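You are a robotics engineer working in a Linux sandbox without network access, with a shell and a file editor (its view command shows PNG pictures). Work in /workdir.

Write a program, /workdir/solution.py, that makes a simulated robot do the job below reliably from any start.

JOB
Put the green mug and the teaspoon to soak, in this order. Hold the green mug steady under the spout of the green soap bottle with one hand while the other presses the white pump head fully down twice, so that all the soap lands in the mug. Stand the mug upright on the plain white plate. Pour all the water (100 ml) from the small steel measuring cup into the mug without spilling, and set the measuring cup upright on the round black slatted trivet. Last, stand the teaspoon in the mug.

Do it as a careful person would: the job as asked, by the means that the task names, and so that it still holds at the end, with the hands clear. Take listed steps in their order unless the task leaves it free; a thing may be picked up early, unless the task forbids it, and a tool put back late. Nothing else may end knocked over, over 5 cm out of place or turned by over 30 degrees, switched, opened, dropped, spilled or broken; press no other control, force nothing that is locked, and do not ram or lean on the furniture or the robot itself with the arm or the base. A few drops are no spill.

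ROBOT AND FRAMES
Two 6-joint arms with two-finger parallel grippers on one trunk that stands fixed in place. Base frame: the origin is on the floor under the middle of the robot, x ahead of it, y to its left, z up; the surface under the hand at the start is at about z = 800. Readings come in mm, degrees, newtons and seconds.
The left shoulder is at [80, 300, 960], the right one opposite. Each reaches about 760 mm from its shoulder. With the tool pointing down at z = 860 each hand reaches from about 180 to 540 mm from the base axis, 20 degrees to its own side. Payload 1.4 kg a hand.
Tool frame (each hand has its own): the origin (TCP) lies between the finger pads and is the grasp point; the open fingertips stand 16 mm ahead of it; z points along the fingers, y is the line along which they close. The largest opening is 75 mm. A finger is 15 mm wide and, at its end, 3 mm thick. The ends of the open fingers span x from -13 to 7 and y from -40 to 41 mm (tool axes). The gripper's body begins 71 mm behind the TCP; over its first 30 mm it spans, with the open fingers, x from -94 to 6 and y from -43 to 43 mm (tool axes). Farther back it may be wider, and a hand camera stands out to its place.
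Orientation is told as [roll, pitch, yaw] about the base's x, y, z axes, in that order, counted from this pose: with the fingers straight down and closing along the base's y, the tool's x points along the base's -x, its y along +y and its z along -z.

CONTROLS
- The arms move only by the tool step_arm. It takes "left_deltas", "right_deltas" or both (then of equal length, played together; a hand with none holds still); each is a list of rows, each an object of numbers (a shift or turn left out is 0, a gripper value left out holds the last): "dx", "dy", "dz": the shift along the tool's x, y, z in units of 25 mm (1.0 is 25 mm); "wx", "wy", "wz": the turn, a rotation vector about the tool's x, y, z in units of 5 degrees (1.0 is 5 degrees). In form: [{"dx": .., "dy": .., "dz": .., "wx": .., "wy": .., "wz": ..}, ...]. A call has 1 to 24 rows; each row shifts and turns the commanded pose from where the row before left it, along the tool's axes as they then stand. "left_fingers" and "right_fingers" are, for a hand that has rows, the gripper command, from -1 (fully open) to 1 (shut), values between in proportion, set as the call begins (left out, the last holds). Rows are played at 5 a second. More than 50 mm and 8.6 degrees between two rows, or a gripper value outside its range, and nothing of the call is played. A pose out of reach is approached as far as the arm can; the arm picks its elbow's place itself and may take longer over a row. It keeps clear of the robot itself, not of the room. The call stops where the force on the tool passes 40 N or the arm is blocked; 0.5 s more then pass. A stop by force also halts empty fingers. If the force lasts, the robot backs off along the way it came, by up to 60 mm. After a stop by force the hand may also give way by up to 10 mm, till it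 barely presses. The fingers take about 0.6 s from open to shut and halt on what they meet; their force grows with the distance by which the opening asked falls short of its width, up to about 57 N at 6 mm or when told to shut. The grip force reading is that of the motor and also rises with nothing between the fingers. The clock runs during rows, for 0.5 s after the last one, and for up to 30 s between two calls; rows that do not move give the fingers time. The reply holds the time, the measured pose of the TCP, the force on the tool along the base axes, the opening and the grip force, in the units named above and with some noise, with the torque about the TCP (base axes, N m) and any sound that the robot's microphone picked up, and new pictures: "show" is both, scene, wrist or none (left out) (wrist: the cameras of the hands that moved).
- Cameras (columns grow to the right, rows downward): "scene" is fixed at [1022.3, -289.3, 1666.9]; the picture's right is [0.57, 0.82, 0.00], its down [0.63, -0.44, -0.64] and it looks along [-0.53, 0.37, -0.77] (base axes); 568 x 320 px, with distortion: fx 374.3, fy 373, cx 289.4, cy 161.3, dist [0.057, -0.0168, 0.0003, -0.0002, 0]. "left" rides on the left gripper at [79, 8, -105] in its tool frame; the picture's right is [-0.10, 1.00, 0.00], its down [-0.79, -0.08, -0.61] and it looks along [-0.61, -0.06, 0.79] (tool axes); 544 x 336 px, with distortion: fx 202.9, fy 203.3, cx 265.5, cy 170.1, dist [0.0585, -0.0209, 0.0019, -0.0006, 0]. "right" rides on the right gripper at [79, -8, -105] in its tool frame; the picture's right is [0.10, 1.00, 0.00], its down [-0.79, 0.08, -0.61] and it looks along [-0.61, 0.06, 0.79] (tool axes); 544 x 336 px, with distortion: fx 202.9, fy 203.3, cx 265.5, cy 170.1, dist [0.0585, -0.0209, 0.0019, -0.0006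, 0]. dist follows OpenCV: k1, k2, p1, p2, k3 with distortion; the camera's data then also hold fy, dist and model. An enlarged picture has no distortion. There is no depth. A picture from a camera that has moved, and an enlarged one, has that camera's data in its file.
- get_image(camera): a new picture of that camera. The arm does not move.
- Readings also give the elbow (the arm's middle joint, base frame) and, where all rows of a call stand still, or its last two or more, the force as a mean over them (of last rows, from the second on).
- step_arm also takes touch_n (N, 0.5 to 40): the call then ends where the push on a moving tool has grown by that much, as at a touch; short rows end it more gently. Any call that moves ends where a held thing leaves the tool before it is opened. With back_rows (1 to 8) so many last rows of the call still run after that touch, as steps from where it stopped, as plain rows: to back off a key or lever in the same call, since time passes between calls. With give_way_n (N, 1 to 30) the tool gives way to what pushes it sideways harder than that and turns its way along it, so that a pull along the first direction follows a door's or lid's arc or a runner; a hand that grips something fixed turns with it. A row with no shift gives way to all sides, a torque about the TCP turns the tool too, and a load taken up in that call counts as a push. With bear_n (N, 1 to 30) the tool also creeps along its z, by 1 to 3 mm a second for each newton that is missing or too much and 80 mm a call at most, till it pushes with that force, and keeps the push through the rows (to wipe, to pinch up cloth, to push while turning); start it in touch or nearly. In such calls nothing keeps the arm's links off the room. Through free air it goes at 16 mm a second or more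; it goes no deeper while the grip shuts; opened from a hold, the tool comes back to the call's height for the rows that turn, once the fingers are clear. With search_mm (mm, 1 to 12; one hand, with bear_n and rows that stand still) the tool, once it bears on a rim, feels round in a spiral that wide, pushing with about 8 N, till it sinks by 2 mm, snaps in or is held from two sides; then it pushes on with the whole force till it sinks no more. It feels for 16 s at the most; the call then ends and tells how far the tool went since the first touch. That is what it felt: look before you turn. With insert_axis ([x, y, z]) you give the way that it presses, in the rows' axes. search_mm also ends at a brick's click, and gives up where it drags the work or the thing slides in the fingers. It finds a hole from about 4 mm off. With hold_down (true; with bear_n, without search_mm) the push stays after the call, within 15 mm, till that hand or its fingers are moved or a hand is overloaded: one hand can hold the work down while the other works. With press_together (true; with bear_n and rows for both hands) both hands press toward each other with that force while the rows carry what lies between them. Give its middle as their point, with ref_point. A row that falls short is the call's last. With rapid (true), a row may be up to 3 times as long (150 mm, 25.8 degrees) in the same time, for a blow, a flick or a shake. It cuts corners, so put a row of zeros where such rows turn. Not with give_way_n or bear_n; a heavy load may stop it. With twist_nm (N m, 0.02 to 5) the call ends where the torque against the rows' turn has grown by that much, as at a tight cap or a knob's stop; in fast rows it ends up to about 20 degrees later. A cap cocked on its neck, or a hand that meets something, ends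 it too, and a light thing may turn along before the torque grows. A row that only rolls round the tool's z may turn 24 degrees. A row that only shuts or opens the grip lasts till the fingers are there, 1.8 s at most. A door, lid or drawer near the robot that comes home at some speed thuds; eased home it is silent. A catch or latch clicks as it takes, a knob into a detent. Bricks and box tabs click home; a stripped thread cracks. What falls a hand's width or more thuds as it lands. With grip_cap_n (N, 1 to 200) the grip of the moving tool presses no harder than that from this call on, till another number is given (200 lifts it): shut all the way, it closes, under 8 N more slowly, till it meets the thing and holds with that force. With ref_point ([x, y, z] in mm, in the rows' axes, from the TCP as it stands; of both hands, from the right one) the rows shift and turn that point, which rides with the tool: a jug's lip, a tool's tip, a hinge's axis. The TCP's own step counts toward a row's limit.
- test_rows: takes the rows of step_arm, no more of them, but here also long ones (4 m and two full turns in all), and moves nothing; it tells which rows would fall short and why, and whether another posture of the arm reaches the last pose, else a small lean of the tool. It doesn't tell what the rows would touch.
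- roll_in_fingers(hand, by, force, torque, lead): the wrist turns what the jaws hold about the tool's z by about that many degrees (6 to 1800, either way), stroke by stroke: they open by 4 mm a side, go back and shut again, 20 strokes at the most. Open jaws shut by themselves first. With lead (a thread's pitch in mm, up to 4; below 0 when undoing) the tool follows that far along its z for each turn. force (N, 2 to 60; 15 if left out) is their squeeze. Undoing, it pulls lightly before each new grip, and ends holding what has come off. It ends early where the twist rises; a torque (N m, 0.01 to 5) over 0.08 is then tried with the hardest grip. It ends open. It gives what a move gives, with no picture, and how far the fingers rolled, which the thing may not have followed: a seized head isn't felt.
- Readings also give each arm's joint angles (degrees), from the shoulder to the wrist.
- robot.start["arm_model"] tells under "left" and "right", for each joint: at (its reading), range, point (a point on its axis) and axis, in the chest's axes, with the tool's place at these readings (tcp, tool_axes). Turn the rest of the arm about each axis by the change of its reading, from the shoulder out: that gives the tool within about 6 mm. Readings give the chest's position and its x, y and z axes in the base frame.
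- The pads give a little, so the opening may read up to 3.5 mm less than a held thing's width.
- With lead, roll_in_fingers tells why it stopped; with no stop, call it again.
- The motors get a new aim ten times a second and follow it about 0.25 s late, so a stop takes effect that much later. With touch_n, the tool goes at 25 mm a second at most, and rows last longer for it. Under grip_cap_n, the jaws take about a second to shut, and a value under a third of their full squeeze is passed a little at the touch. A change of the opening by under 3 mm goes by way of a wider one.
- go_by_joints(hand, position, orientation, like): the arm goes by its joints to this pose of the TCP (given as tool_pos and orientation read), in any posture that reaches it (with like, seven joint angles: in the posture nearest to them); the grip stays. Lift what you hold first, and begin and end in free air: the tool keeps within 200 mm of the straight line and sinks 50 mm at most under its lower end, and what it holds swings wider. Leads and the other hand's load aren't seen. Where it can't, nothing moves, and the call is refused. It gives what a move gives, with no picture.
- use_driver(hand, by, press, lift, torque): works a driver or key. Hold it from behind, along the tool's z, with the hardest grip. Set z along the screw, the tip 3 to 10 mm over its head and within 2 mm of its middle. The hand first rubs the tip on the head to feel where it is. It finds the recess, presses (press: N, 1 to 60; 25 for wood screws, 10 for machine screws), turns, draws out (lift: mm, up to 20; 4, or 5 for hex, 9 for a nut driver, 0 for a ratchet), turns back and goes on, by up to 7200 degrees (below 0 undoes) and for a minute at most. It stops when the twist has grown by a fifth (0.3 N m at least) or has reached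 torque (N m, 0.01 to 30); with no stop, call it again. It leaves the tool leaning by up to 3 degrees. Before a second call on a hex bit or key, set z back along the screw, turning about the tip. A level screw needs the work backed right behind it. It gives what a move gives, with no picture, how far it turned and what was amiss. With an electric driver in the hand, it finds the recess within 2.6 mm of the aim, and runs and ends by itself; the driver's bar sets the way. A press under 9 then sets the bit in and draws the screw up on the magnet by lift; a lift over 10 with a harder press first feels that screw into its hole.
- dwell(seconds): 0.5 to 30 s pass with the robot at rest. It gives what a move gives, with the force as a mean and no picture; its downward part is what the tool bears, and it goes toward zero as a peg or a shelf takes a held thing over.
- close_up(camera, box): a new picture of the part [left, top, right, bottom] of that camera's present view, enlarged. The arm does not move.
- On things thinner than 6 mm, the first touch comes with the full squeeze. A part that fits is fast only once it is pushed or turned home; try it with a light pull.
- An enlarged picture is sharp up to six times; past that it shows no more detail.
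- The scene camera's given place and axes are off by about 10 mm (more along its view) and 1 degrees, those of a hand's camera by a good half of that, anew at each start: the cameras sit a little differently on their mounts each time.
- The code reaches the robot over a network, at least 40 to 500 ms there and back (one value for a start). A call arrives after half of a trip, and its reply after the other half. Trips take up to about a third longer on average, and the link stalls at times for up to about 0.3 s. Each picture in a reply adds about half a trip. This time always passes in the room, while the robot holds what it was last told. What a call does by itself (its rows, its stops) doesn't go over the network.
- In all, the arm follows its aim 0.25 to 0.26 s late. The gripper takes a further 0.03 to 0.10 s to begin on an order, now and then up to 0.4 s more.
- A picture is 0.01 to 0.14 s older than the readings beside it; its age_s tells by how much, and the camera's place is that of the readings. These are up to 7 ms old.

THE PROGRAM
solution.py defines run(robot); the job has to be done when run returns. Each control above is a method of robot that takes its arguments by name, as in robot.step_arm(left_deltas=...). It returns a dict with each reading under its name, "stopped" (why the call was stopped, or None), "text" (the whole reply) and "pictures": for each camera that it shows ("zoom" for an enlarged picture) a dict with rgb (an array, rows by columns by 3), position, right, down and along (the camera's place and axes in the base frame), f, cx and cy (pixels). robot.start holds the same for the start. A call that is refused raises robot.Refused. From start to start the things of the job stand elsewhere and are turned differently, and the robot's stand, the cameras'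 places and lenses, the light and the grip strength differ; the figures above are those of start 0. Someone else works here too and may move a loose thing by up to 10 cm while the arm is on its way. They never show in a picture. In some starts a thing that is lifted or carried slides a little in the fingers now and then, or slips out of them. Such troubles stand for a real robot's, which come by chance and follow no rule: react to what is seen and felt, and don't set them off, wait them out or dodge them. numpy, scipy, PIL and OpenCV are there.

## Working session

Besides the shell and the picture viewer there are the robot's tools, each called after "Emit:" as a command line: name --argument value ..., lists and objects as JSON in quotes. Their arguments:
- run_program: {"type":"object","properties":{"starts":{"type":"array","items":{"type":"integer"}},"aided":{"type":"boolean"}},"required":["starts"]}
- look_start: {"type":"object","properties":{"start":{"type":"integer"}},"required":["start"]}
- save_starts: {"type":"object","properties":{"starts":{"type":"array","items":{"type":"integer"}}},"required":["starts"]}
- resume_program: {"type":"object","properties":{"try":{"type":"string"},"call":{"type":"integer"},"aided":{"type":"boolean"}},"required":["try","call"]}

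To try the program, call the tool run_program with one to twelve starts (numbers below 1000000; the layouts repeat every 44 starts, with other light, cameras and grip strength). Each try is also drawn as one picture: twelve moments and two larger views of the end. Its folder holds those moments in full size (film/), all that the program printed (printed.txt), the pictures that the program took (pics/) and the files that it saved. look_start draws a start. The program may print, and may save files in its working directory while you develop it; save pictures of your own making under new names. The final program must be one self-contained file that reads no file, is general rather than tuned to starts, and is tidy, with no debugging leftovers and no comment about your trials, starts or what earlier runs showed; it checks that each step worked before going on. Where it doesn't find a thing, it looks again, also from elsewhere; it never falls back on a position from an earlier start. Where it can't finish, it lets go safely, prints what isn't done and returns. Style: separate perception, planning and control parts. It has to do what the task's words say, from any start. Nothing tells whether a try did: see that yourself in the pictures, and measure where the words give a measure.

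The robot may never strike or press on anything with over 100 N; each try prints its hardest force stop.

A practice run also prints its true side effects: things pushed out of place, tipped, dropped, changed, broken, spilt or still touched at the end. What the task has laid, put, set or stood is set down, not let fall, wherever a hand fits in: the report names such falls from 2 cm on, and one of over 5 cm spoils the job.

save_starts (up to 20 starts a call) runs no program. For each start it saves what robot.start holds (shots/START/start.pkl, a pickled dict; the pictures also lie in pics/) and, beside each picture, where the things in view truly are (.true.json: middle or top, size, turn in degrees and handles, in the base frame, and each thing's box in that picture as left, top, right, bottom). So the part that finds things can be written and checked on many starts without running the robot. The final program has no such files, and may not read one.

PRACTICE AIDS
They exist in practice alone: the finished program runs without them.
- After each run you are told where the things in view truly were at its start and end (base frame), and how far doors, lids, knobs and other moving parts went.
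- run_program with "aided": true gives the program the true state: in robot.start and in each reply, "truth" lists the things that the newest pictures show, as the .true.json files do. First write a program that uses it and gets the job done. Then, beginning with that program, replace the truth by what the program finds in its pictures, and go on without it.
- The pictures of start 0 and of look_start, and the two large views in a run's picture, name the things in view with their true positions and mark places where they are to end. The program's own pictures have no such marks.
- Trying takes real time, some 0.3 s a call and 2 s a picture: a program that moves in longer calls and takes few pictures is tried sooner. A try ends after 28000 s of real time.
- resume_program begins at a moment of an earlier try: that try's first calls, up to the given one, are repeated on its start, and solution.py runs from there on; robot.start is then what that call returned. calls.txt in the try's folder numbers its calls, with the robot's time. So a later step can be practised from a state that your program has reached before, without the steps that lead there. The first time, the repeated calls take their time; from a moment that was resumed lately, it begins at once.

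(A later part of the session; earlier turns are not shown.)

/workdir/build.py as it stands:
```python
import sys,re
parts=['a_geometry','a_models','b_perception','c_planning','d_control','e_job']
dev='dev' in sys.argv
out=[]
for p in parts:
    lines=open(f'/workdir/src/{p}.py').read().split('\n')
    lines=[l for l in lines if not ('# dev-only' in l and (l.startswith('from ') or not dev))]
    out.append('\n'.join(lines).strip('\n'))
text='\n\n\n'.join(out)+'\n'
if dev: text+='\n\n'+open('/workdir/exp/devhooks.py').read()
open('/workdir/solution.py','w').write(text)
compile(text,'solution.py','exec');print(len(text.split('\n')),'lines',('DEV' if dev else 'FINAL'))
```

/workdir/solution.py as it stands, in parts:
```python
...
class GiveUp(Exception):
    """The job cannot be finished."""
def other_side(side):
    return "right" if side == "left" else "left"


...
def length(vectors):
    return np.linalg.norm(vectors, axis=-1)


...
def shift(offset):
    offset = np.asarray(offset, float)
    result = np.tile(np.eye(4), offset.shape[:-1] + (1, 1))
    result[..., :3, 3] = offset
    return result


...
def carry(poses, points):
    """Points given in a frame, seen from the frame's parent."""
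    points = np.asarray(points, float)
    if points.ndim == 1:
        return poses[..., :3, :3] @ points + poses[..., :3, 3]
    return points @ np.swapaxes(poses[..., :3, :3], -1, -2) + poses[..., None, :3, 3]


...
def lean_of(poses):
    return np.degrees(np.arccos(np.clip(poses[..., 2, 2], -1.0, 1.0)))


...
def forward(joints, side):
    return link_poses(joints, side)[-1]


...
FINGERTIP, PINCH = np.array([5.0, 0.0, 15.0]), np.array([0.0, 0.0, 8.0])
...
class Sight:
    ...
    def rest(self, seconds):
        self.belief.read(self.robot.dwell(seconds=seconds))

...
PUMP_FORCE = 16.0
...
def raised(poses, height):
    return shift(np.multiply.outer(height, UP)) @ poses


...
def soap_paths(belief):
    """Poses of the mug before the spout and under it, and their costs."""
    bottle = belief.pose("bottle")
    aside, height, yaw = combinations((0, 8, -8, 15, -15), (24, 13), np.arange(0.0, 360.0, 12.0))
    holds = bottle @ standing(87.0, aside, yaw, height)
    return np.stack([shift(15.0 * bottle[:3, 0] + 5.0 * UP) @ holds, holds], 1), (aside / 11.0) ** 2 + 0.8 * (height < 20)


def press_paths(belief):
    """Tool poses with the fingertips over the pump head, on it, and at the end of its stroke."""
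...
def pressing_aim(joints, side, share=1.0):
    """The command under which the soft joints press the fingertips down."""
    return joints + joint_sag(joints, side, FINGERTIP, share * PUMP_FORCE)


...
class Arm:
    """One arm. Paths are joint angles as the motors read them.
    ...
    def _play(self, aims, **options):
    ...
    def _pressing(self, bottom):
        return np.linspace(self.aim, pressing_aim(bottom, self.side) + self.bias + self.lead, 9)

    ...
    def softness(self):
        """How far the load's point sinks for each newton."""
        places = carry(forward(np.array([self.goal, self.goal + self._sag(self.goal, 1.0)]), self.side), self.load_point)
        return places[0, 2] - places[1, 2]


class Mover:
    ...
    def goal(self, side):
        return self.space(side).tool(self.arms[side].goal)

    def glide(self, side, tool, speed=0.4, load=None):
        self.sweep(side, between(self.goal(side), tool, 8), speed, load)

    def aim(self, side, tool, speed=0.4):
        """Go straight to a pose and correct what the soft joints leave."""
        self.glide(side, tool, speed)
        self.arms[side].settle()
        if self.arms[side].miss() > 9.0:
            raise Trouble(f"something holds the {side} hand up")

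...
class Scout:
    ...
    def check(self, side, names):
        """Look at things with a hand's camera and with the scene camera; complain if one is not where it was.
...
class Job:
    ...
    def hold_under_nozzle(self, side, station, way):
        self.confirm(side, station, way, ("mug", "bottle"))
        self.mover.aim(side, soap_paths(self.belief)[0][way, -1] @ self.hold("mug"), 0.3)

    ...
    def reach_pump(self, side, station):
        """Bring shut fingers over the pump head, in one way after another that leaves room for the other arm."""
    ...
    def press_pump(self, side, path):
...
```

Emit:
run_program --starts '[46,48,49,71,79,86,3,122]' --aided true

```text
start 46: the program ran to its end; ended at 445 s after 414 calls; force stops 0; side effects: spilled 22 ml or g; stored mug is still touched; something was spilt; picture: runs/044_start46/film.png
truly, at the start (base frame, mm): mug middle [635.0, -73.0, 847.0], turned -35.0 degrees; soap pump middle [756.0, 49.0, 965.0], slid to -0.0 (shut 0.0, open 13.0); side plate middle [767.0, -198.0, 810.0], turned 135.0 degrees; measuring cup middle [500.0, 139.0, 826.0], turned 144.0 degrees; trivet middle [771.0, 247.0, 809.0], turned 135.0 degrees; teaspoon middle [535.0, 295.0, 807.0], turned 141.0 degrees; measuring jug middle [658.0, 445.0, 872.0], turned 95.0 degrees; soap bottle middle [764.0, 57.0, 866.0], turned 45.0 degrees
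truly, at the end (base frame, mm): mug middle [649.0, -57.0, 867.0], turned -135.0 degrees; soap pump middle [757.0, 48.0, 965.0], slid to -0.0 (shut 0.0, open 13.0); side plate middle [767.0, -198.0, 810.0], turned 135.0 degrees; measuring cup middle [500.0, 139.0, 826.0], turned 144.0 degrees; trivet middle [771.0, 247.0, 809.0], turned 135.0 degrees; teaspoon middle [535.0, 295.0, 807.0], turned 141.0 degrees; soap bottle middle [765.0, 56.0, 866.0], turned 45.0 degrees; small tray middle [1019.0, 65.0, 810.0], turned 135.0 degrees; plastic cup middle [1058.0, 35.0, 841.0], turned 110.0 degrees; measuring jug middle [658.0, 445.0, 872.0], turned 95.0 degrees; probe thermometer middle [1145.0, 170.0, 813.0], turned 131.0 degrees
truly, parts that move: soap pump slides from 0 (shut) to 13 (open) mm: -0 at the start, -0 to 2.6 on the way, -0 at the end
strokes 10 tilt 81 soft 15.9 []
Giving up: test over
All steps done.

start 48: the program ran to its end; ended at 384 s after 336 calls; force stops 0; side effects: spilled 22 ml or g; stored mug is still touched; something was spilt; picture: runs/044_start48/film.png
truly, at the start (base frame, mm): mug middle [561.0, -152.0, 847.0], turned -130.0 degrees; soap pump middle [756.0, -22.0, 965.0], slid to -0.0 (shut 0.0, open 13.0); side plate middle [768.0, -304.0, 810.0], turned -48.0 degrees; measuring cup middle [477.0, 1.0, 826.0], turned 152.0 degrees; trivet middle [771.0, 177.0, 809.0], turned 135.0 degrees; teaspoon middle [557.0, 140.0, 807.0], turned 11.0 degrees; measuring jug middle [658.0, 375.0, 872.0], turned 95.0 degrees
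truly, at the end (base frame, mm): mug middle [650.0, -127.0, 872.0], turned -134.0 degrees; soap pump middle [756.0, -22.0, 965.0], slid to -0.0 (shut 0.0, open 13.0); side plate middle [768.0, -304.0, 810.0], turned -48.0 degrees; measuring cup middle [477.0, 1.0, 826.0], turned 152.0 degrees; trivet middle [771.0, 177.0, 809.0], turned 135.0 degrees; teaspoon middle [557.0, 140.0, 807.0], turned 11.0 degrees; soap bottle middle [764.0, -14.0, 866.0], turned 45.0 degrees; small tray middle [1019.0, -5.0, 810.0], turned 135.0 degrees; plastic cup middle [1058.0, -36.0, 841.0], turned 110.0 degrees; measuring jug middle [658.0, 375.0, 872.0], turned 95.0 degrees; probe thermometer middle [1145.0, 99.0, 813.0], turned 131.0 degrees
truly, parts that move: soap pump slides from 0 (shut) to 13 (open) mm: -0 at the start, -0 to 3.2 on the way, -0 at the end
strokes 10 tilt 89 soft 16.8 []
Giving up: test over
All steps done.

start 49: the program ran to its end; ended at 458 s after 374 calls; force stops 0; side effects: spilled 22 ml or g; stored mug is still touched; something was spilt; picture: runs/044_start49/film.png
truly, at the start (base frame, mm): mug middle [468.0, -238.0, 847.0], turned -114.0 degrees; soap pump middle [569.0, -300.0, 965.0], slid to -0.0 (shut 0.0, open 13.0); side plate middle [383.0, -484.0, 810.0], turned -137.0 degrees; measuring cup middle [386.0, -48.0, 826.0], turned -103.0 degrees; trivet middle [775.0, -182.0, 809.0], turned 176.0 degrees; teaspoon middle [583.0, -67.0, 807.0], turned -81.0 degrees; soap bottle middle [580.0, -300.0, 866.0], turned 0.0 degrees; small tray middle [767.0, -474.0, 810.0], turned 90.0 degrees; plastic cup middle [773.0, -524.0, 841.0], turned 65.0 degrees
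truly, at the end (base frame, mm): mug middle [427.0, -286.0, 869.0], turned 133.0 degrees; soap pump middle [569.0, -300.0, 965.0], slid to -0.0 (shut 0.0, open 13.0); side plate middle [383.0, -484.0, 810.0], turned -137.0 degrees; measuring cup middle [386.0, -48.0, 826.0], turned -103.0 degrees; trivet middle [775.0, -182.0, 809.0], turned 176.0 degrees; teaspoon middle [583.0, -67.0, 807.0], turned -81.0 degrees; soap bottle middle [580.0, -300.0, 866.0], turned 0.0 degrees; small tray middle [767.0, -474.0, 810.0], turned 90.0 degrees; plastic cup middle [773.0, -524.0, 841.0], turned 65.0 degrees; measuring jug middle [780.0, 50.0, 872.0], turned 50.0 degrees; probe thermometer middle [930.0, -490.0, 813.0], turned 86.0 degrees
truly, parts that move: soap pump slides from 0 (shut) to 13 (open) mm: -0 at the start, -0 to 3.6 on the way, -0 at the end
strokes 10 tilt 35 soft 5.9 []
Giving up: test over
All steps done.

start 71: the program ran to its end; ended at 388 s after 340 calls; force stops 0; side effects: spilled 22 ml or g; stored mug is still touched; something was spilt; picture: runs/044_start71/film.png
truly, at the start (base frame, mm): mug middle [591.0, -179.0, 847.0], turned -147.0 degrees; soap pump middle [756.0, -22.0, 965.0], slid to -0.0 (shut 0.0, open 13.0); side plate middle [779.0, -288.0, 810.0], turned -72.0 degrees; measuring cup middle [446.0, 45.0, 826.0], turned -148.0 degrees; trivet middle [771.0, 177.0, 809.0], turned 135.0 degrees; teaspoon middle [566.0, 192.0, 807.0], turned -157.0 degrees; measuring jug middle [658.0, 375.0, 872.0], turned 95.0 degrees
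truly, at the end (base frame, mm): mug middle [646.0, -125.0, 872.0], turned -136.0 degrees; soap pump middle [756.0, -22.0, 965.0], slid to -0.0 (shut 0.0, open 13.0); side plate middle [779.0, -288.0, 810.0], turned -72.0 degrees; measuring cup middle [446.0, 45.0, 826.0], turned -148.0 degrees; trivet middle [771.0, 177.0, 809.0], turned 135.0 degrees; teaspoon middle [566.0, 192.0, 807.0], turned -157.0 degrees; soap bottle middle [764.0, -14.0, 866.0], turned 45.0 degrees; small tray middle [1019.0, -5.0, 810.0], turned 135.0 degrees; plastic cup middle [1058.0, -36.0, 841.0], turned 110.0 degrees; measuring jug middle [658.0, 375.0, 872.0], turned 95.0 degrees; probe thermometer middle [1145.0, 99.0, 813.0], turned 131.0 degrees
truly, parts that move: soap pump slides from 0 (shut) to 13 (open) mm: -0 at the start, -0 to 3.7 on the way, -0 at the end
strokes 10 tilt 89 soft 16.7 []
Giving up: test over
All steps done.

start 79: the program ran to its end; ended at 468 s after 482 calls; force stops 0; side effects: spilled 8 ml or g; stored mug is still touched; something was spilt; picture: runs/044_start79/film.png
truly, at the start (base frame, mm): mug middle [580.0, -216.0, 847.0], turned -132.0 degrees; soap pump middle [756.0, -93.0, 965.0], slid to -0.0 (shut 0.0, open 13.0); side plate middle [785.0, -382.0, 810.0], turned -23.0 degrees; measuring cup middle [403.0, -39.0, 826.0], turned 176.0 degrees; trivet middle [815.0, 138.0, 809.0], turned 59.0 degrees; teaspoon middle [531.0, 77.0, 807.0], turned 39.0 degrees; measuring jug middle [658.0, 304.0, 872.0], turned 95.0 degrees; soap bottle middle [764.0, -85.0, 866.0], turned 45.0 degrees
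truly, at the end (base frame, mm): mug middle [675.0, -138.0, 878.0], turned 128.0 degrees; soap pump middle [754.0, -72.0, 965.0], slid to -0.0 (shut 0.0, open 13.0); side plate middle [785.0, -382.0, 810.0], turned -23.0 degrees; measuring cup middle [403.0, -39.0, 826.0], turned 176.0 degrees; trivet middle [815.0, 138.0, 809.0], turned 59.0 degrees; teaspoon middle [531.0, 77.0, 807.0], turned 39.0 degrees; soap bottle middle [764.0, -66.0, 866.0], turned 31.0 degrees; small tray middle [1019.0, -76.0, 810.0], turned 135.0 degrees; measuring jug middle [658.0, 304.0, 872.0], turned 95.0 degrees; plastic cup middle [1058.0, -106.0, 841.0], turned 110.0 degrees
truly, parts that move: soap pump slides from 0 (shut) to 13 (open) mm: -0 at the start, -0 to 2.1 on the way, -0 at the end
soap in the mug: the right arm was stopped: stopped in row 17 (right hand): the arm was blocked (hand on something outside); the commanded pose is now the measured one
soap in the mug: something holds the left hand up
soap in the mug: something holds the right hand up
soap in the mug: the bottle has been moved
Giving up: the bottle was not found
All steps done.

start 86: the program ran to its end; ended at 516 s after 418 calls; force stops 0; side effects: spilled 23 ml or g; stored mug is still touched; something was spilt; picture: runs/044_start86/film.png
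truly, at the start (base frame, mm): mug middle [634.0, -109.0, 847.0], turned 50.0 degrees; soap pump middle [756.0, -22.0, 965.0], slid to -0.0 (shut 0.0, open 13.0); side plate middle [783.0, -306.0, 810.0], turned -39.0 degrees; measuring cup middle [599.0, 17.0, 826.0], turned -139.0 degrees; trivet middle [771.0, 177.0, 809.0], turned 135.0 degrees; teaspoon middle [472.0, 223.0, 807.0], turned 128.0 degrees; measuring jug middle [658.0, 375.0, 872.0], turned 95.0 degrees
truly, at the end (base frame, mm): mug middle [645.0, -133.0, 866.0], turned -136.0 degrees; soap pump middle [759.0, -23.0, 965.0], slid to -0.0 (shut 0.0, open 13.0); side plate middle [783.0, -306.0, 810.0], turned -39.0 degrees; measuring cup middle [599.0, 17.0, 826.0], turned -139.0 degrees; trivet middle [771.0, 177.0, 809.0], turned 135.0 degrees; teaspoon middle [472.0, 223.0, 807.0], turned 128.0 degrees; soap bottle middle [767.0, -15.0, 866.0], turned 44.0 degrees; small tray middle [1019.0, -5.0, 810.0], turned 135.0 degrees; plastic cup middle [1058.0, -36.0, 841.0], turned 110.0 degrees; measuring jug middle [658.0, 375.0, 872.0], turned 95.0 degrees; probe thermometer middle [1145.0, 99.0, 813.0], turned 131.0 degrees
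truly, parts that move: soap pump slides from 0 (shut) to 13 (open) mm: -0 at the start, -0 to 3.4 on the way, -0 at the end
strokes 10 tilt 89 soft 16.9 []
Giving up: test over
All steps done.

start 3: the program ran to its end; ended at 365 s after 342 calls; force stops 0; side effects: spilled 21 ml or g; stored mug is still touched; something was spilt; picture: runs/044_start3/film.png
truly, at the start (base frame, mm): mug middle [415.0, 80.0, 847.0], turned 176.0 degrees; soap pump middle [569.0, 0.0, 965.0], slid to -0.0 (shut 0.0, open 13.0); side plate middle [405.0, -227.0, 810.0], turned 114.0 degrees; measuring cup middle [478.0, 280.0, 826.0], turned 94.0 degrees; trivet middle [754.0, 113.0, 809.0], turned -75.0 degrees; teaspoon middle [617.0, 338.0, 807.0], turned 61.0 degrees; kitchen roll middle [370.0, -450.0, 915.0], turned 90.0 degrees; soap bottle middle [580.0, 0.0, 866.0], turned 0.0 degrees; measuring jug middle [780.0, 350.0, 872.0], turned 50.0 degrees; plastic cup middle [773.0, -224.0, 841.0], turned 65.0 degrees; small tray middle [767.0, -174.0, 810.0], turned 90.0 degrees; frying pan middle [736.0, -416.0, 840.0], turned 109.0 degrees
truly, at the end (base frame, mm): mug middle [433.0, -19.0, 866.0], turned -97.0 degrees; soap pump middle [569.0, 0.0, 965.0], slid to -0.0 (shut 0.0, open 13.0); side plate middle [405.0, -227.0, 810.0], turned 114.0 degrees; measuring cup middle [478.0, 280.0, 826.0], turned 94.0 degrees; trivet middle [754.0, 113.0, 809.0], turned -75.0 degrees; teaspoon middle [617.0, 338.0, 807.0], turned 61.0 degrees; soap bottle middle [580.0, 0.0, 866.0], turned 0.0 degrees; small tray middle [767.0, -174.0, 810.0], turned 90.0 degrees; plastic cup middle [773.0, -224.0, 841.0], turned 65.0 degrees; kitchen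 roll middle [370.0, -450.0, 915.0], turned 90.0 degrees; measuring jug middle [780.0, 350.0, 872.0], turned 50.0 degrees; probe thermometer middle [930.0, -190.0, 813.0], turned 86.0 degrees
truly, parts that move: soap pump slides from 0 (shut) to 13 (open) mm: -0 at the start, -0 to 2.9 on the way, -0 at the end
strokes 10 tilt 48 soft 9.1 []
Giving up: test over
All steps done.

start 122: the program ran to its end; ended at 435 s after 326 calls; force stops 0; side effects: spilled 21 ml or g; stored mug is still touched; something was spilt; picture: runs/044_start122/film.png
truly, at the start (base frame, mm): mug middle [353.0, -166.0, 847.0], turned -18.0 degrees; soap pump middle [519.0, -150.0, 965.0], slid to -0.0 (shut 0.0, open 13.0); side plate middle [440.0, -350.0, 810.0], turned 90.0 degrees; measuring cup middle [374.0, 110.0, 826.0], turned 154.0 degrees; trivet middle [709.0, -26.0, 809.0], turned 84.0 degrees; teaspoon middle [554.0, 222.0, 807.0], turned -88.0 degrees; soap bottle middle [530.0, -150.0, 866.0], turned 0.0 degrees; kitchen roll middle [320.0, -600.0, 915.0], turned 90.0 degrees; small tray middle [717.0, -324.0, 810.0], turned 90.0 degrees; plastic cup middle [723.0, -374.0, 841.0], turned 65.0 degrees; measuring jug middle [730.0, 200.0, 872.0], turned 50.0 degrees
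truly, at the end (base frame, mm): mug middle [386.0, -128.0, 873.0], turned 96.0 degrees; soap pump middle [519.0, -150.0, 965.0], slid to -0.0 (shut 0.0, open 13.0); side plate middle [440.0, -350.0, 810.0], turned 90.0 degrees; measuring cup middle [374.0, 110.0, 826.0], turned 154.0 degrees; trivet middle [709.0, -26.0, 809.0], turned 84.0 degrees; teaspoon middle [554.0, 222.0, 807.0], turned -88.0 degrees; soap bottle middle [530.0, -150.0, 866.0], turned 0.0 degrees; small tray middle [717.0, -324.0, 810.0], turned 90.0 degrees; plastic cup middle [723.0, -374.0, 841.0], turned 65.0 degrees; measuring jug middle [730.0, 200.0, 872.0], turned 50.0 degrees; thermometer button middle [886.0, -258.0, 820.0], slid to -0.0 (shut 0.0, open 2.0); probe thermometer middle [880.0, -340.0, 813.0], turned 86.0 degrees
truly, parts that move: soap pump slides from 0 (shut) to 13 (open) mm: -0 at the start, -0 to 3.3 on the way, -0 at the end; thermometer button slides from 0 (shut) to 2 (open) mm: -0 at the start, -0 to -0 on the way, -0 at the end
strokes 10 tilt 65 soft 11.6 []
Giving up: test over
All steps done.
```

```bash
cd /workdir; python3 build.py dev; cat >> solution.py <<'E'

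def _stroke(self, bottom):
    down = self._pressing(bottom)
    z0=carry(forward(self.joints,self.side),FINGERTIP)
    try:
        self._play(np.vstack([down[1:], np.tile(down[-1], (3, 1))]))
    except Trouble as t: print(t)
    print('tip moved',carry(forward(self.joints,self.side),FINGERTIP)-z0,self.reply[self.side+'_contact_force'],'lag %.0f'%length((forward(down[-1],self.side)-forward(self.joints,self.side))[:3,3]))
    r=self.robot.get_image(camera='scene');print([t for t in r['truth'] if t['name']=='soap pump'])
    raise GiveUp('test over')
Arm.stroke=_stroke
Job.wind_up=lambda s:s.steps.clear()
E
```

```text
2479 lines DEV
```

Emit:
run_program --starts '[3,122,46,79]' --aided true

```text
start 3: the program ran to its end; ended at 174 s after 153 calls; force stops 0; side effects: soap pump is still touched; stored mug is still touched; picture: runs/045_start3/film.png
truly, at the start (base frame, mm): mug middle [415.0, 80.0, 847.0], turned 176.0 degrees; soap pump middle [569.0, 0.0, 965.0], slid to -0.0 (shut 0.0, open 13.0); side plate middle [405.0, -227.0, 810.0], turned 114.0 degrees; measuring cup middle [478.0, 280.0, 826.0], turned 94.0 degrees; trivet middle [754.0, 113.0, 809.0], turned -75.0 degrees; teaspoon middle [617.0, 338.0, 807.0], turned 61.0 degrees; kitchen roll middle [370.0, -450.0, 915.0], turned 90.0 degrees; soap bottle middle [580.0, 0.0, 866.0], turned 0.0 degrees; measuring jug middle [780.0, 350.0, 872.0], turned 50.0 degrees; plastic cup middle [773.0, -224.0, 841.0], turned 65.0 degrees; small tray middle [767.0, -174.0, 810.0], turned 90.0 degrees; frying pan middle [736.0, -416.0, 840.0], turned 109.0 degrees
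truly, at the end (base frame, mm): mug middle [488.0, -24.0, 857.0], turned -97.0 degrees; soap pump middle [569.0, 0.0, 963.0], slid to 1.3 (shut 0.0, open 13.0); side plate middle [405.0, -227.0, 810.0], turned 114.0 degrees; measuring cup middle [478.0, 280.0, 826.0], turned 94.0 degrees; trivet middle [754.0, 113.0, 809.0], turned -75.0 degrees; teaspoon middle [617.0, 338.0, 807.0], turned 61.0 degrees; soap bottle middle [581.0, -1.0, 866.0], turned 0.0 degrees; small tray middle [767.0, -174.0, 810.0], turned 90.0 degrees; plastic cup middle [773.0, -224.0, 841.0], turned 65.0 degrees; kitchen roll middle [370.0, -450.0, 915.0], turned 90.0 degrees; probe thermometer middle [930.0, -190.0, 813.0], turned 86.0 degrees; measuring jug middle [780.0, 350.0, 872.0], turned 50.0 degrees
truly, parts that move: soap pump slides from 0 (shut) to 13 (open) mm: -0 at the start, -0 to 2.8 on the way, 1.3 at the end
the left arm was stopped: stopped in row 11 (left hand): the arm was blocked (hand on something outside); the commanded pose is now the measured one
tip moved [ 5.  -3.4  1.2] [-0.8, 0.3, 2.1] lag 166
[{'name': 'soap pump', 'centre': [569.0, 0.0, 963.0], 'handles': [[580.0, 0.0, 975.0]], 'moves': 'slides', 'axis': [0.01, 0.0, -1.0], 'now': 1.4, 'shut_open': [0.0, 13.0]}]
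Giving up: test over
All steps done.

start 122: the program ran to its end; ended at 199 s after 146 calls; force stops 0; side effects: soap pump is still touched; stored mug is still touched; picture: runs/045_start122/film.png
truly, at the start (base frame, mm): mug middle [353.0, -166.0, 847.0], turned -18.0 degrees; soap pump middle [519.0, -150.0, 965.0], slid to -0.0 (shut 0.0, open 13.0); side plate middle [440.0, -350.0, 810.0], turned 90.0 degrees; measuring cup middle [374.0, 110.0, 826.0], turned 154.0 degrees; trivet middle [709.0, -26.0, 809.0], turned 84.0 degrees; teaspoon middle [554.0, 222.0, 807.0], turned -88.0 degrees; soap bottle middle [530.0, -150.0, 866.0], turned 0.0 degrees; kitchen roll middle [320.0, -600.0, 915.0], turned 90.0 degrees; small tray middle [717.0, -324.0, 810.0], turned 90.0 degrees; plastic cup middle [723.0, -374.0, 841.0], turned 65.0 degrees; measuring jug middle [730.0, 200.0, 872.0], turned 50.0 degrees
truly, at the end (base frame, mm): mug middle [439.0, -139.0, 863.0], turned 96.0 degrees; soap pump middle [519.0, -150.0, 962.0], slid to 2.2 (shut 0.0, open 13.0); side plate middle [440.0, -350.0, 810.0], turned 90.0 degrees; measuring cup middle [374.0, 110.0, 826.0], turned 154.0 degrees; trivet middle [709.0, -26.0, 809.0], turned 84.0 degrees; teaspoon middle [554.0, 222.0, 807.0], turned -88.0 degrees; soap bottle middle [530.0, -150.0, 866.0], turned 0.0 degrees; small tray middle [717.0, -324.0, 810.0], turned 90.0 degrees; plastic cup middle [723.0, -374.0, 841.0], turned 65.0 degrees; thermometer button middle [886.0, -258.0, 820.0], slid to -0.0 (shut 0.0, open 2.0); measuring jug middle [730.0, 200.0, 872.0], turned 50.0 degrees; probe thermometer middle [880.0, -340.0, 813.0], turned 86.0 degrees; kitchen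 roll middle [320.0, -600.0, 915.0], turned 90.0 degrees
truly, parts that move: soap pump slides from 0 (shut) to 13 (open) mm: -0 at the start, -0 to 2.3 on the way, 2.2 at the end; thermometer button slides from 0 (shut) to 2 (open) mm: -0 at the start, -0 to -0 on the way, -0 at the end
the left arm was stopped: stopped in row 11 (left hand): the arm was blocked (hand on something outside); the commanded pose is now the measured one
tip moved [ 2.3 -3.9  1. ] [-4.7, 3.2, 0.5] lag 201
[{'name': 'soap pump', 'centre': [519.0, -150.0, 962.0], 'handles': [[530.0, -150.0, 974.0]], 'moves': 'slides', 'axis': [0.0, 0.0, -1.0], 'now': 2.2, 'shut_open': [0.0, 13.0]}]
Giving up: test over
All steps done.

start 46: the program ran to its end; ended at 249 s after 241 calls; force stops 0; side effects: soap pump is still touched; stored mug is still touched; picture: runs/045_start46/film.png
truly, at the start (base frame, mm): mug middle [635.0, -73.0, 847.0], turned -35.0 degrees; soap pump middle [756.0, 49.0, 965.0], slid to -0.0 (shut 0.0, open 13.0); side plate middle [767.0, -198.0, 810.0], turned 135.0 degrees; measuring cup middle [500.0, 139.0, 826.0], turned 144.0 degrees; trivet middle [771.0, 247.0, 809.0], turned 135.0 degrees; teaspoon middle [535.0, 295.0, 807.0], turned 141.0 degrees; measuring jug middle [658.0, 445.0, 872.0], turned 95.0 degrees; soap bottle middle [764.0, 57.0, 866.0], turned 45.0 degrees
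truly, at the end (base frame, mm): mug middle [679.0, -21.0, 851.0], turned -134.0 degrees; soap pump middle [756.0, 49.0, 962.0], slid to 2.1 (shut 0.0, open 13.0); side plate middle [767.0, -198.0, 810.0], turned 135.0 degrees; measuring cup middle [500.0, 139.0, 826.0], turned 144.0 degrees; trivet middle [771.0, 247.0, 809.0], turned 135.0 degrees; teaspoon middle [535.0, 295.0, 807.0], turned 141.0 degrees; soap bottle middle [764.0, 57.0, 866.0], turned 45.0 degrees; small tray middle [1019.0, 65.0, 810.0], turned 135.0 degrees; plastic cup middle [1058.0, 35.0, 841.0], turned 110.0 degrees; measuring jug middle [658.0, 445.0, 872.0], turned 95.0 degrees; probe thermometer middle [1145.0, 170.0, 813.0], turned 131.0 degrees
truly, parts that move: soap pump slides from 0 (shut) to 13 (open) mm: -0 at the start, -0 to 4.5 on the way, 2.1 at the end
the left arm was stopped: stopped in row 11 (left hand): the arm was blocked (hand on something outside); the commanded pose is now the measured one
tip moved [ 1.4 -0.2  5. ] [-9.7, 3.9, 3.2] lag 266
[{'name': 'soap pump', 'centre': [756.0, 49.0, 960.0], 'handles': [[764.0, 57.0, 971.0]], 'moves': 'slides', 'axis': [0.0, 0.0, -1.0], 'now': 4.5, 'shut_open': [0.0, 13.0]}]
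Giving up: test over
All steps done.

start 79: the program ran to its end; ended at 270 s after 225 calls; force stops 0; side effects: soap pump is still touched; stored mug is still touched; picture: runs/045_start79/film.png
truly, at the start (base frame, mm): mug middle [580.0, -216.0, 847.0], turned -132.0 degrees; soap pump middle [756.0, -93.0, 965.0], slid to -0.0 (shut 0.0, open 13.0); side plate middle [785.0, -382.0, 810.0], turned -23.0 degrees; measuring cup middle [403.0, -39.0, 826.0], turned 176.0 degrees; trivet middle [815.0, 138.0, 809.0], turned 59.0 degrees; teaspoon middle [531.0, 77.0, 807.0], turned 39.0 degrees; measuring jug middle [658.0, 304.0, 872.0], turned 95.0 degrees; soap bottle middle [764.0, -85.0, 866.0], turned 45.0 degrees
truly, at the end (base frame, mm): mug middle [676.0, -124.0, 851.0], turned 129.0 degrees; soap pump middle [756.0, -93.0, 963.0], slid to 1.4 (shut 0.0, open 13.0); side plate middle [785.0, -382.0, 810.0], turned -23.0 degrees; measuring cup middle [403.0, -39.0, 826.0], turned 176.0 degrees; trivet middle [815.0, 138.0, 809.0], turned 59.0 degrees; soap bottle middle [764.0, -85.0, 866.0], turned 45.0 degrees; small tray middle [1019.0, -76.0, 810.0], turned 135.0 degrees; plastic cup middle [1058.0, -106.0, 841.0], turned 110.0 degrees; measuring jug middle [658.0, 304.0, 872.0], turned 95.0 degrees; probe thermometer middle [1145.0, 28.0, 813.0], turned 131.0 degrees
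truly, parts that move: soap pump slides from 0 (shut) to 13 (open) mm: -0 at the start, -0 to 3.2 on the way, 1.4 at the end
the right arm was stopped: stopped in row 11 (right hand): the arm was blocked (hand on something outside); the commanded pose is now the measured one
tip moved [ 1.9  2.8 10. ] [-11.4, -2.4, 1.5] lag 263
[{'name': 'soap pump', 'centre': [756.0, -93.0, 961.0], 'handles': [[764.0, -85.0, 973.0]], 'moves': 'slides', 'axis': [0.0, 0.0, -1.0], 'now': 3.2, 'shut_open': [0.0, 13.0]}]
Giving up: test over
All steps done.
```

```bash
cd /workdir; cat > exp/pumptest.py <<'E'

def _pump(self, side, station, way):
    presser = other_side(side)
    self.hold_under_nozzle(side, station, way)
    self.scout.check(side, ("mug", "bottle"))
    presses = self.reach_pump(presser, station())
    press = next(presses)
    before, under = soap_paths(self.belief)[0][way]
    d=(before-under)[:3,3]*[1,1,0];d*=55/length(d)
    self.mover.glide(side, shift(d) @ self.mover.goal(side), 0.3)
    while self.strokes < 30:
        for height in (20.0, 9.0)[self.strokes>1:]:
            if self.strokes<2 or self.strokes%4==0: self.scout.check(presser, ("bottle",))
            self.mover.aim(presser, raised(press_paths(self.belief)[0][press, 1], height), 0.3)
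        path = press_paths(self.belief)[0][press]
        self.press_pump(presser, path)
    print('strokes',self.strokes,PUMP_FORCE,'tilt %d'%(180-lean_of(path[1])),'soft %.1f'%self.arms[presser].softness(),self.doubts)
    self.sight.rest(6.0)
    raise GiveUp('test over')
Job.pump_soap=_pump
Job.wind_up=lambda s:s.steps.clear()
E
python3 build.py dev; cat exp/pumptest.py >> solution.py
```

```text
2479 lines DEV
```

Emit:
run_program --starts '[3,122]' --aided true

```text
start 3: the program ran to its end; ended at 663 s after 583 calls; force stops 0; side effects: spilled 65 ml or g; stored mug is still touched; something was spilt; picture: runs/046_start3/film.png
truly, at the start (base frame, mm): mug middle [415.0, 80.0, 847.0], turned 176.0 degrees; soap pump middle [569.0, 0.0, 965.0], slid to -0.0 (shut 0.0, open 13.0); side plate middle [405.0, -227.0, 810.0], turned 114.0 degrees; measuring cup middle [478.0, 280.0, 826.0], turned 94.0 degrees; trivet middle [754.0, 113.0, 809.0], turned -75.0 degrees; teaspoon middle [617.0, 338.0, 807.0], turned 61.0 degrees; kitchen roll middle [370.0, -450.0, 915.0], turned 90.0 degrees; soap bottle middle [580.0, 0.0, 866.0], turned 0.0 degrees; measuring jug middle [780.0, 350.0, 872.0], turned 50.0 degrees; plastic cup middle [773.0, -224.0, 841.0], turned 65.0 degrees; small tray middle [767.0, -174.0, 810.0], turned 90.0 degrees; frying pan middle [736.0, -416.0, 840.0], turned 109.0 degrees
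truly, at the end (base frame, mm): mug middle [435.0, -17.0, 870.0], turned -98.0 degrees; soap pump middle [569.0, 0.0, 965.0], slid to -0.0 (shut 0.0, open 13.0); side plate middle [405.0, -227.0, 810.0], turned 114.0 degrees; measuring cup middle [478.0, 280.0, 826.0], turned 94.0 degrees; trivet middle [754.0, 113.0, 809.0], turned -75.0 degrees; teaspoon middle [617.0, 338.0, 807.0], turned 61.0 degrees; soap bottle middle [580.0, 0.0, 866.0], turned 0.0 degrees; small tray middle [767.0, -174.0, 810.0], turned 90.0 degrees; plastic cup middle [773.0, -224.0, 841.0], turned 65.0 degrees; kitchen roll middle [370.0, -450.0, 915.0], turned 90.0 degrees; measuring jug middle [780.0, 350.0, 872.0], turned 50.0 degrees; probe thermometer middle [930.0, -190.0, 813.0], turned 86.0 degrees
truly, parts that move: soap pump slides from 0 (shut) to 13 (open) mm: -0 at the start, -0 to 3.2 on the way, -0 at the end
strokes 30 16.0 tilt 48 soft 9.1 []
Giving up: test over
All steps done.

start 122: the program ran to its end; ended at 752 s after 551 calls; force stops 0; side effects: spilled 63 ml or g; stored mug is still touched; something was spilt; picture: runs/046_start122/film.png
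truly, at the start (base frame, mm): mug middle [353.0, -166.0, 847.0], turned -18.0 degrees; soap pump middle [519.0, -150.0, 965.0], slid to -0.0 (shut 0.0, open 13.0); side plate middle [440.0, -350.0, 810.0], turned 90.0 degrees; measuring cup middle [374.0, 110.0, 826.0], turned 154.0 degrees; trivet middle [709.0, -26.0, 809.0], turned 84.0 degrees; teaspoon middle [554.0, 222.0, 807.0], turned -88.0 degrees; soap bottle middle [530.0, -150.0, 866.0], turned 0.0 degrees; kitchen roll middle [320.0, -600.0, 915.0], turned 90.0 degrees; small tray middle [717.0, -324.0, 810.0], turned 90.0 degrees; plastic cup middle [723.0, -374.0, 841.0], turned 65.0 degrees; measuring jug middle [730.0, 200.0, 872.0], turned 50.0 degrees
truly, at the end (base frame, mm): mug middle [385.0, -129.0, 872.0], turned 97.0 degrees; soap pump middle [519.0, -150.0, 965.0], slid to -0.0 (shut 0.0, open 13.0); side plate middle [440.0, -350.0, 810.0], turned 90.0 degrees; measuring cup middle [374.0, 110.0, 826.0], turned 154.0 degrees; trivet middle [709.0, -26.0, 809.0], turned 84.0 degrees; teaspoon middle [554.0, 222.0, 807.0], turned -88.0 degrees; soap bottle middle [530.0, -150.0, 866.0], turned 0.0 degrees; small tray middle [717.0, -324.0, 810.0], turned 90.0 degrees; plastic cup middle [723.0, -374.0, 841.0], turned 65.0 degrees; measuring jug middle [730.0, 200.0, 872.0], turned 50.0 degrees; thermometer button middle [886.0, -258.0, 820.0], slid to -0.0 (shut 0.0, open 2.0); probe thermometer middle [880.0, -340.0, 813.0], turned 86.0 degrees; kitchen roll middle [320.0, -600.0, 915.0], turned 90.0 degrees
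truly, parts that move: soap pump slides from 0 (shut) to 13 (open) mm: -0 at the start, -0 to 3.2 on the way, -0 at the end; thermometer button slides from 0 (shut) to 2 (open) mm: -0 at the start, -0 to -0 on the way, -0 at the end
strokes 30 16.0 tilt 65 soft 11.7 []
Giving up: test over
All steps done.
```

```bash
cd /workdir; cat >> solution.py <<'E'
def _pressing(self,bottom):
    return np.linspace(self.aim, pressing_aim(bottom, self.side, 21.0/16.0) + self.bias + self.lead, 9)
Arm._pressing=_pressing
E
```

```text
(no output)
```

Emit:
run_program --starts '[3,122]' --aided true

```text
start 3: the program ran to its end; ended at 831 s after 714 calls; force stops 0; side effects: spilled 65 ml or g; stored mug is still touched; something was spilt; picture: runs/047_start3/film.png
truly, at the start (base frame, mm): mug middle [415.0, 80.0, 847.0], turned 176.0 degrees; soap pump middle [569.0, 0.0, 965.0], slid to -0.0 (shut 0.0, open 13.0); side plate middle [405.0, -227.0, 810.0], turned 114.0 degrees; measuring cup middle [478.0, 280.0, 826.0], turned 94.0 degrees; trivet middle [754.0, 113.0, 809.0], turned -75.0 degrees; teaspoon middle [617.0, 338.0, 807.0], turned 61.0 degrees; kitchen roll middle [370.0, -450.0, 915.0], turned 90.0 degrees; soap bottle middle [580.0, 0.0, 866.0], turned 0.0 degrees; measuring jug middle [780.0, 350.0, 872.0], turned 50.0 degrees; plastic cup middle [773.0, -224.0, 841.0], turned 65.0 degrees; small tray middle [767.0, -174.0, 810.0], turned 90.0 degrees; frying pan middle [736.0, -416.0, 840.0], turned 109.0 degrees
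truly, at the end (base frame, mm): mug middle [436.0, -19.0, 868.0], turned -97.0 degrees; soap pump middle [569.0, 0.0, 965.0], slid to -0.0 (shut 0.0, open 13.0); side plate middle [405.0, -227.0, 810.0], turned 114.0 degrees; measuring cup middle [478.0, 280.0, 826.0], turned 94.0 degrees; trivet middle [754.0, 113.0, 809.0], turned -75.0 degrees; teaspoon middle [617.0, 338.0, 807.0], turned 61.0 degrees; soap bottle middle [580.0, 0.0, 866.0], turned 0.0 degrees; small tray middle [767.0, -174.0, 810.0], turned 90.0 degrees; plastic cup middle [773.0, -224.0, 841.0], turned 65.0 degrees; kitchen roll middle [370.0, -450.0, 915.0], turned 90.0 degrees; measuring jug middle [780.0, 350.0, 872.0], turned 50.0 degrees; probe thermometer middle [930.0, -190.0, 813.0], turned 86.0 degrees
truly, parts that move: soap pump slides from 0 (shut) to 13 (open) mm: -0 at the start, -0 to 3.8 on the way, -0 at the end
soap in the mug: the mug needs another way
soap in the mug: the mug has been moved
strokes 30 16.0 tilt 48 soft 9.1 []
Giving up: test over
All steps done.

start 122: the program ran to its end; ended at 906 s after 667 calls; force stops 0; side effects: spilled 65 ml or g; stored mug is still touched; something was spilt; picture: runs/047_start122/film.png
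truly, at the start (base frame, mm): mug middle [353.0, -166.0, 847.0], turned -18.0 degrees; soap pump middle [519.0, -150.0, 965.0], slid to -0.0 (shut 0.0, open 13.0); side plate middle [440.0, -350.0, 810.0], turned 90.0 degrees; measuring cup middle [374.0, 110.0, 826.0], turned 154.0 degrees; trivet middle [709.0, -26.0, 809.0], turned 84.0 degrees; teaspoon middle [554.0, 222.0, 807.0], turned -88.0 degrees; soap bottle middle [530.0, -150.0, 866.0], turned 0.0 degrees; kitchen roll middle [320.0, -600.0, 915.0], turned 90.0 degrees; small tray middle [717.0, -324.0, 810.0], turned 90.0 degrees; plastic cup middle [723.0, -374.0, 841.0], turned 65.0 degrees; measuring jug middle [730.0, 200.0, 872.0], turned 50.0 degrees
truly, at the end (base frame, mm): mug middle [386.0, -127.0, 873.0], turned 96.0 degrees; soap pump middle [519.0, -150.0, 965.0], slid to -0.0 (shut 0.0, open 13.0); side plate middle [440.0, -350.0, 810.0], turned 90.0 degrees; measuring cup middle [374.0, 110.0, 826.0], turned 154.0 degrees; trivet middle [725.0, 31.0, 809.0], turned 85.0 degrees; teaspoon middle [554.0, 222.0, 807.0], turned -88.0 degrees; soap bottle middle [530.0, -150.0, 866.0], turned 0.0 degrees; small tray middle [717.0, -324.0, 810.0], turned 90.0 degrees; plastic cup middle [723.0, -374.0, 841.0], turned 65.0 degrees; measuring jug middle [730.0, 200.0, 872.0], turned 50.0 degrees; thermometer button middle [886.0, -258.0, 820.0], slid to -0.0 (shut 0.0, open 2.0); probe thermometer middle [880.0, -340.0, 813.0], turned 86.0 degrees; kitchen roll middle [320.0, -600.0, 915.0], turned 90.0 degrees
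truly, parts that move: soap pump slides from 0 (shut) to 13 (open) mm: -0 at the start, -0 to 3.8 on the way, -0 at the end; thermometer button slides from 0 (shut) to 2 (open) mm: -0 at the start, -0 to -0 on the way, -0 at the end; lamp head turns from -30 (shut) to 50 (open) degrees: -0.4 at the start, -0.4 to -0.4 on the way, -0.4 at the end
strokes 30 16.0 tilt 65 soft 11.7 []
Giving up: test over
All steps done.
```

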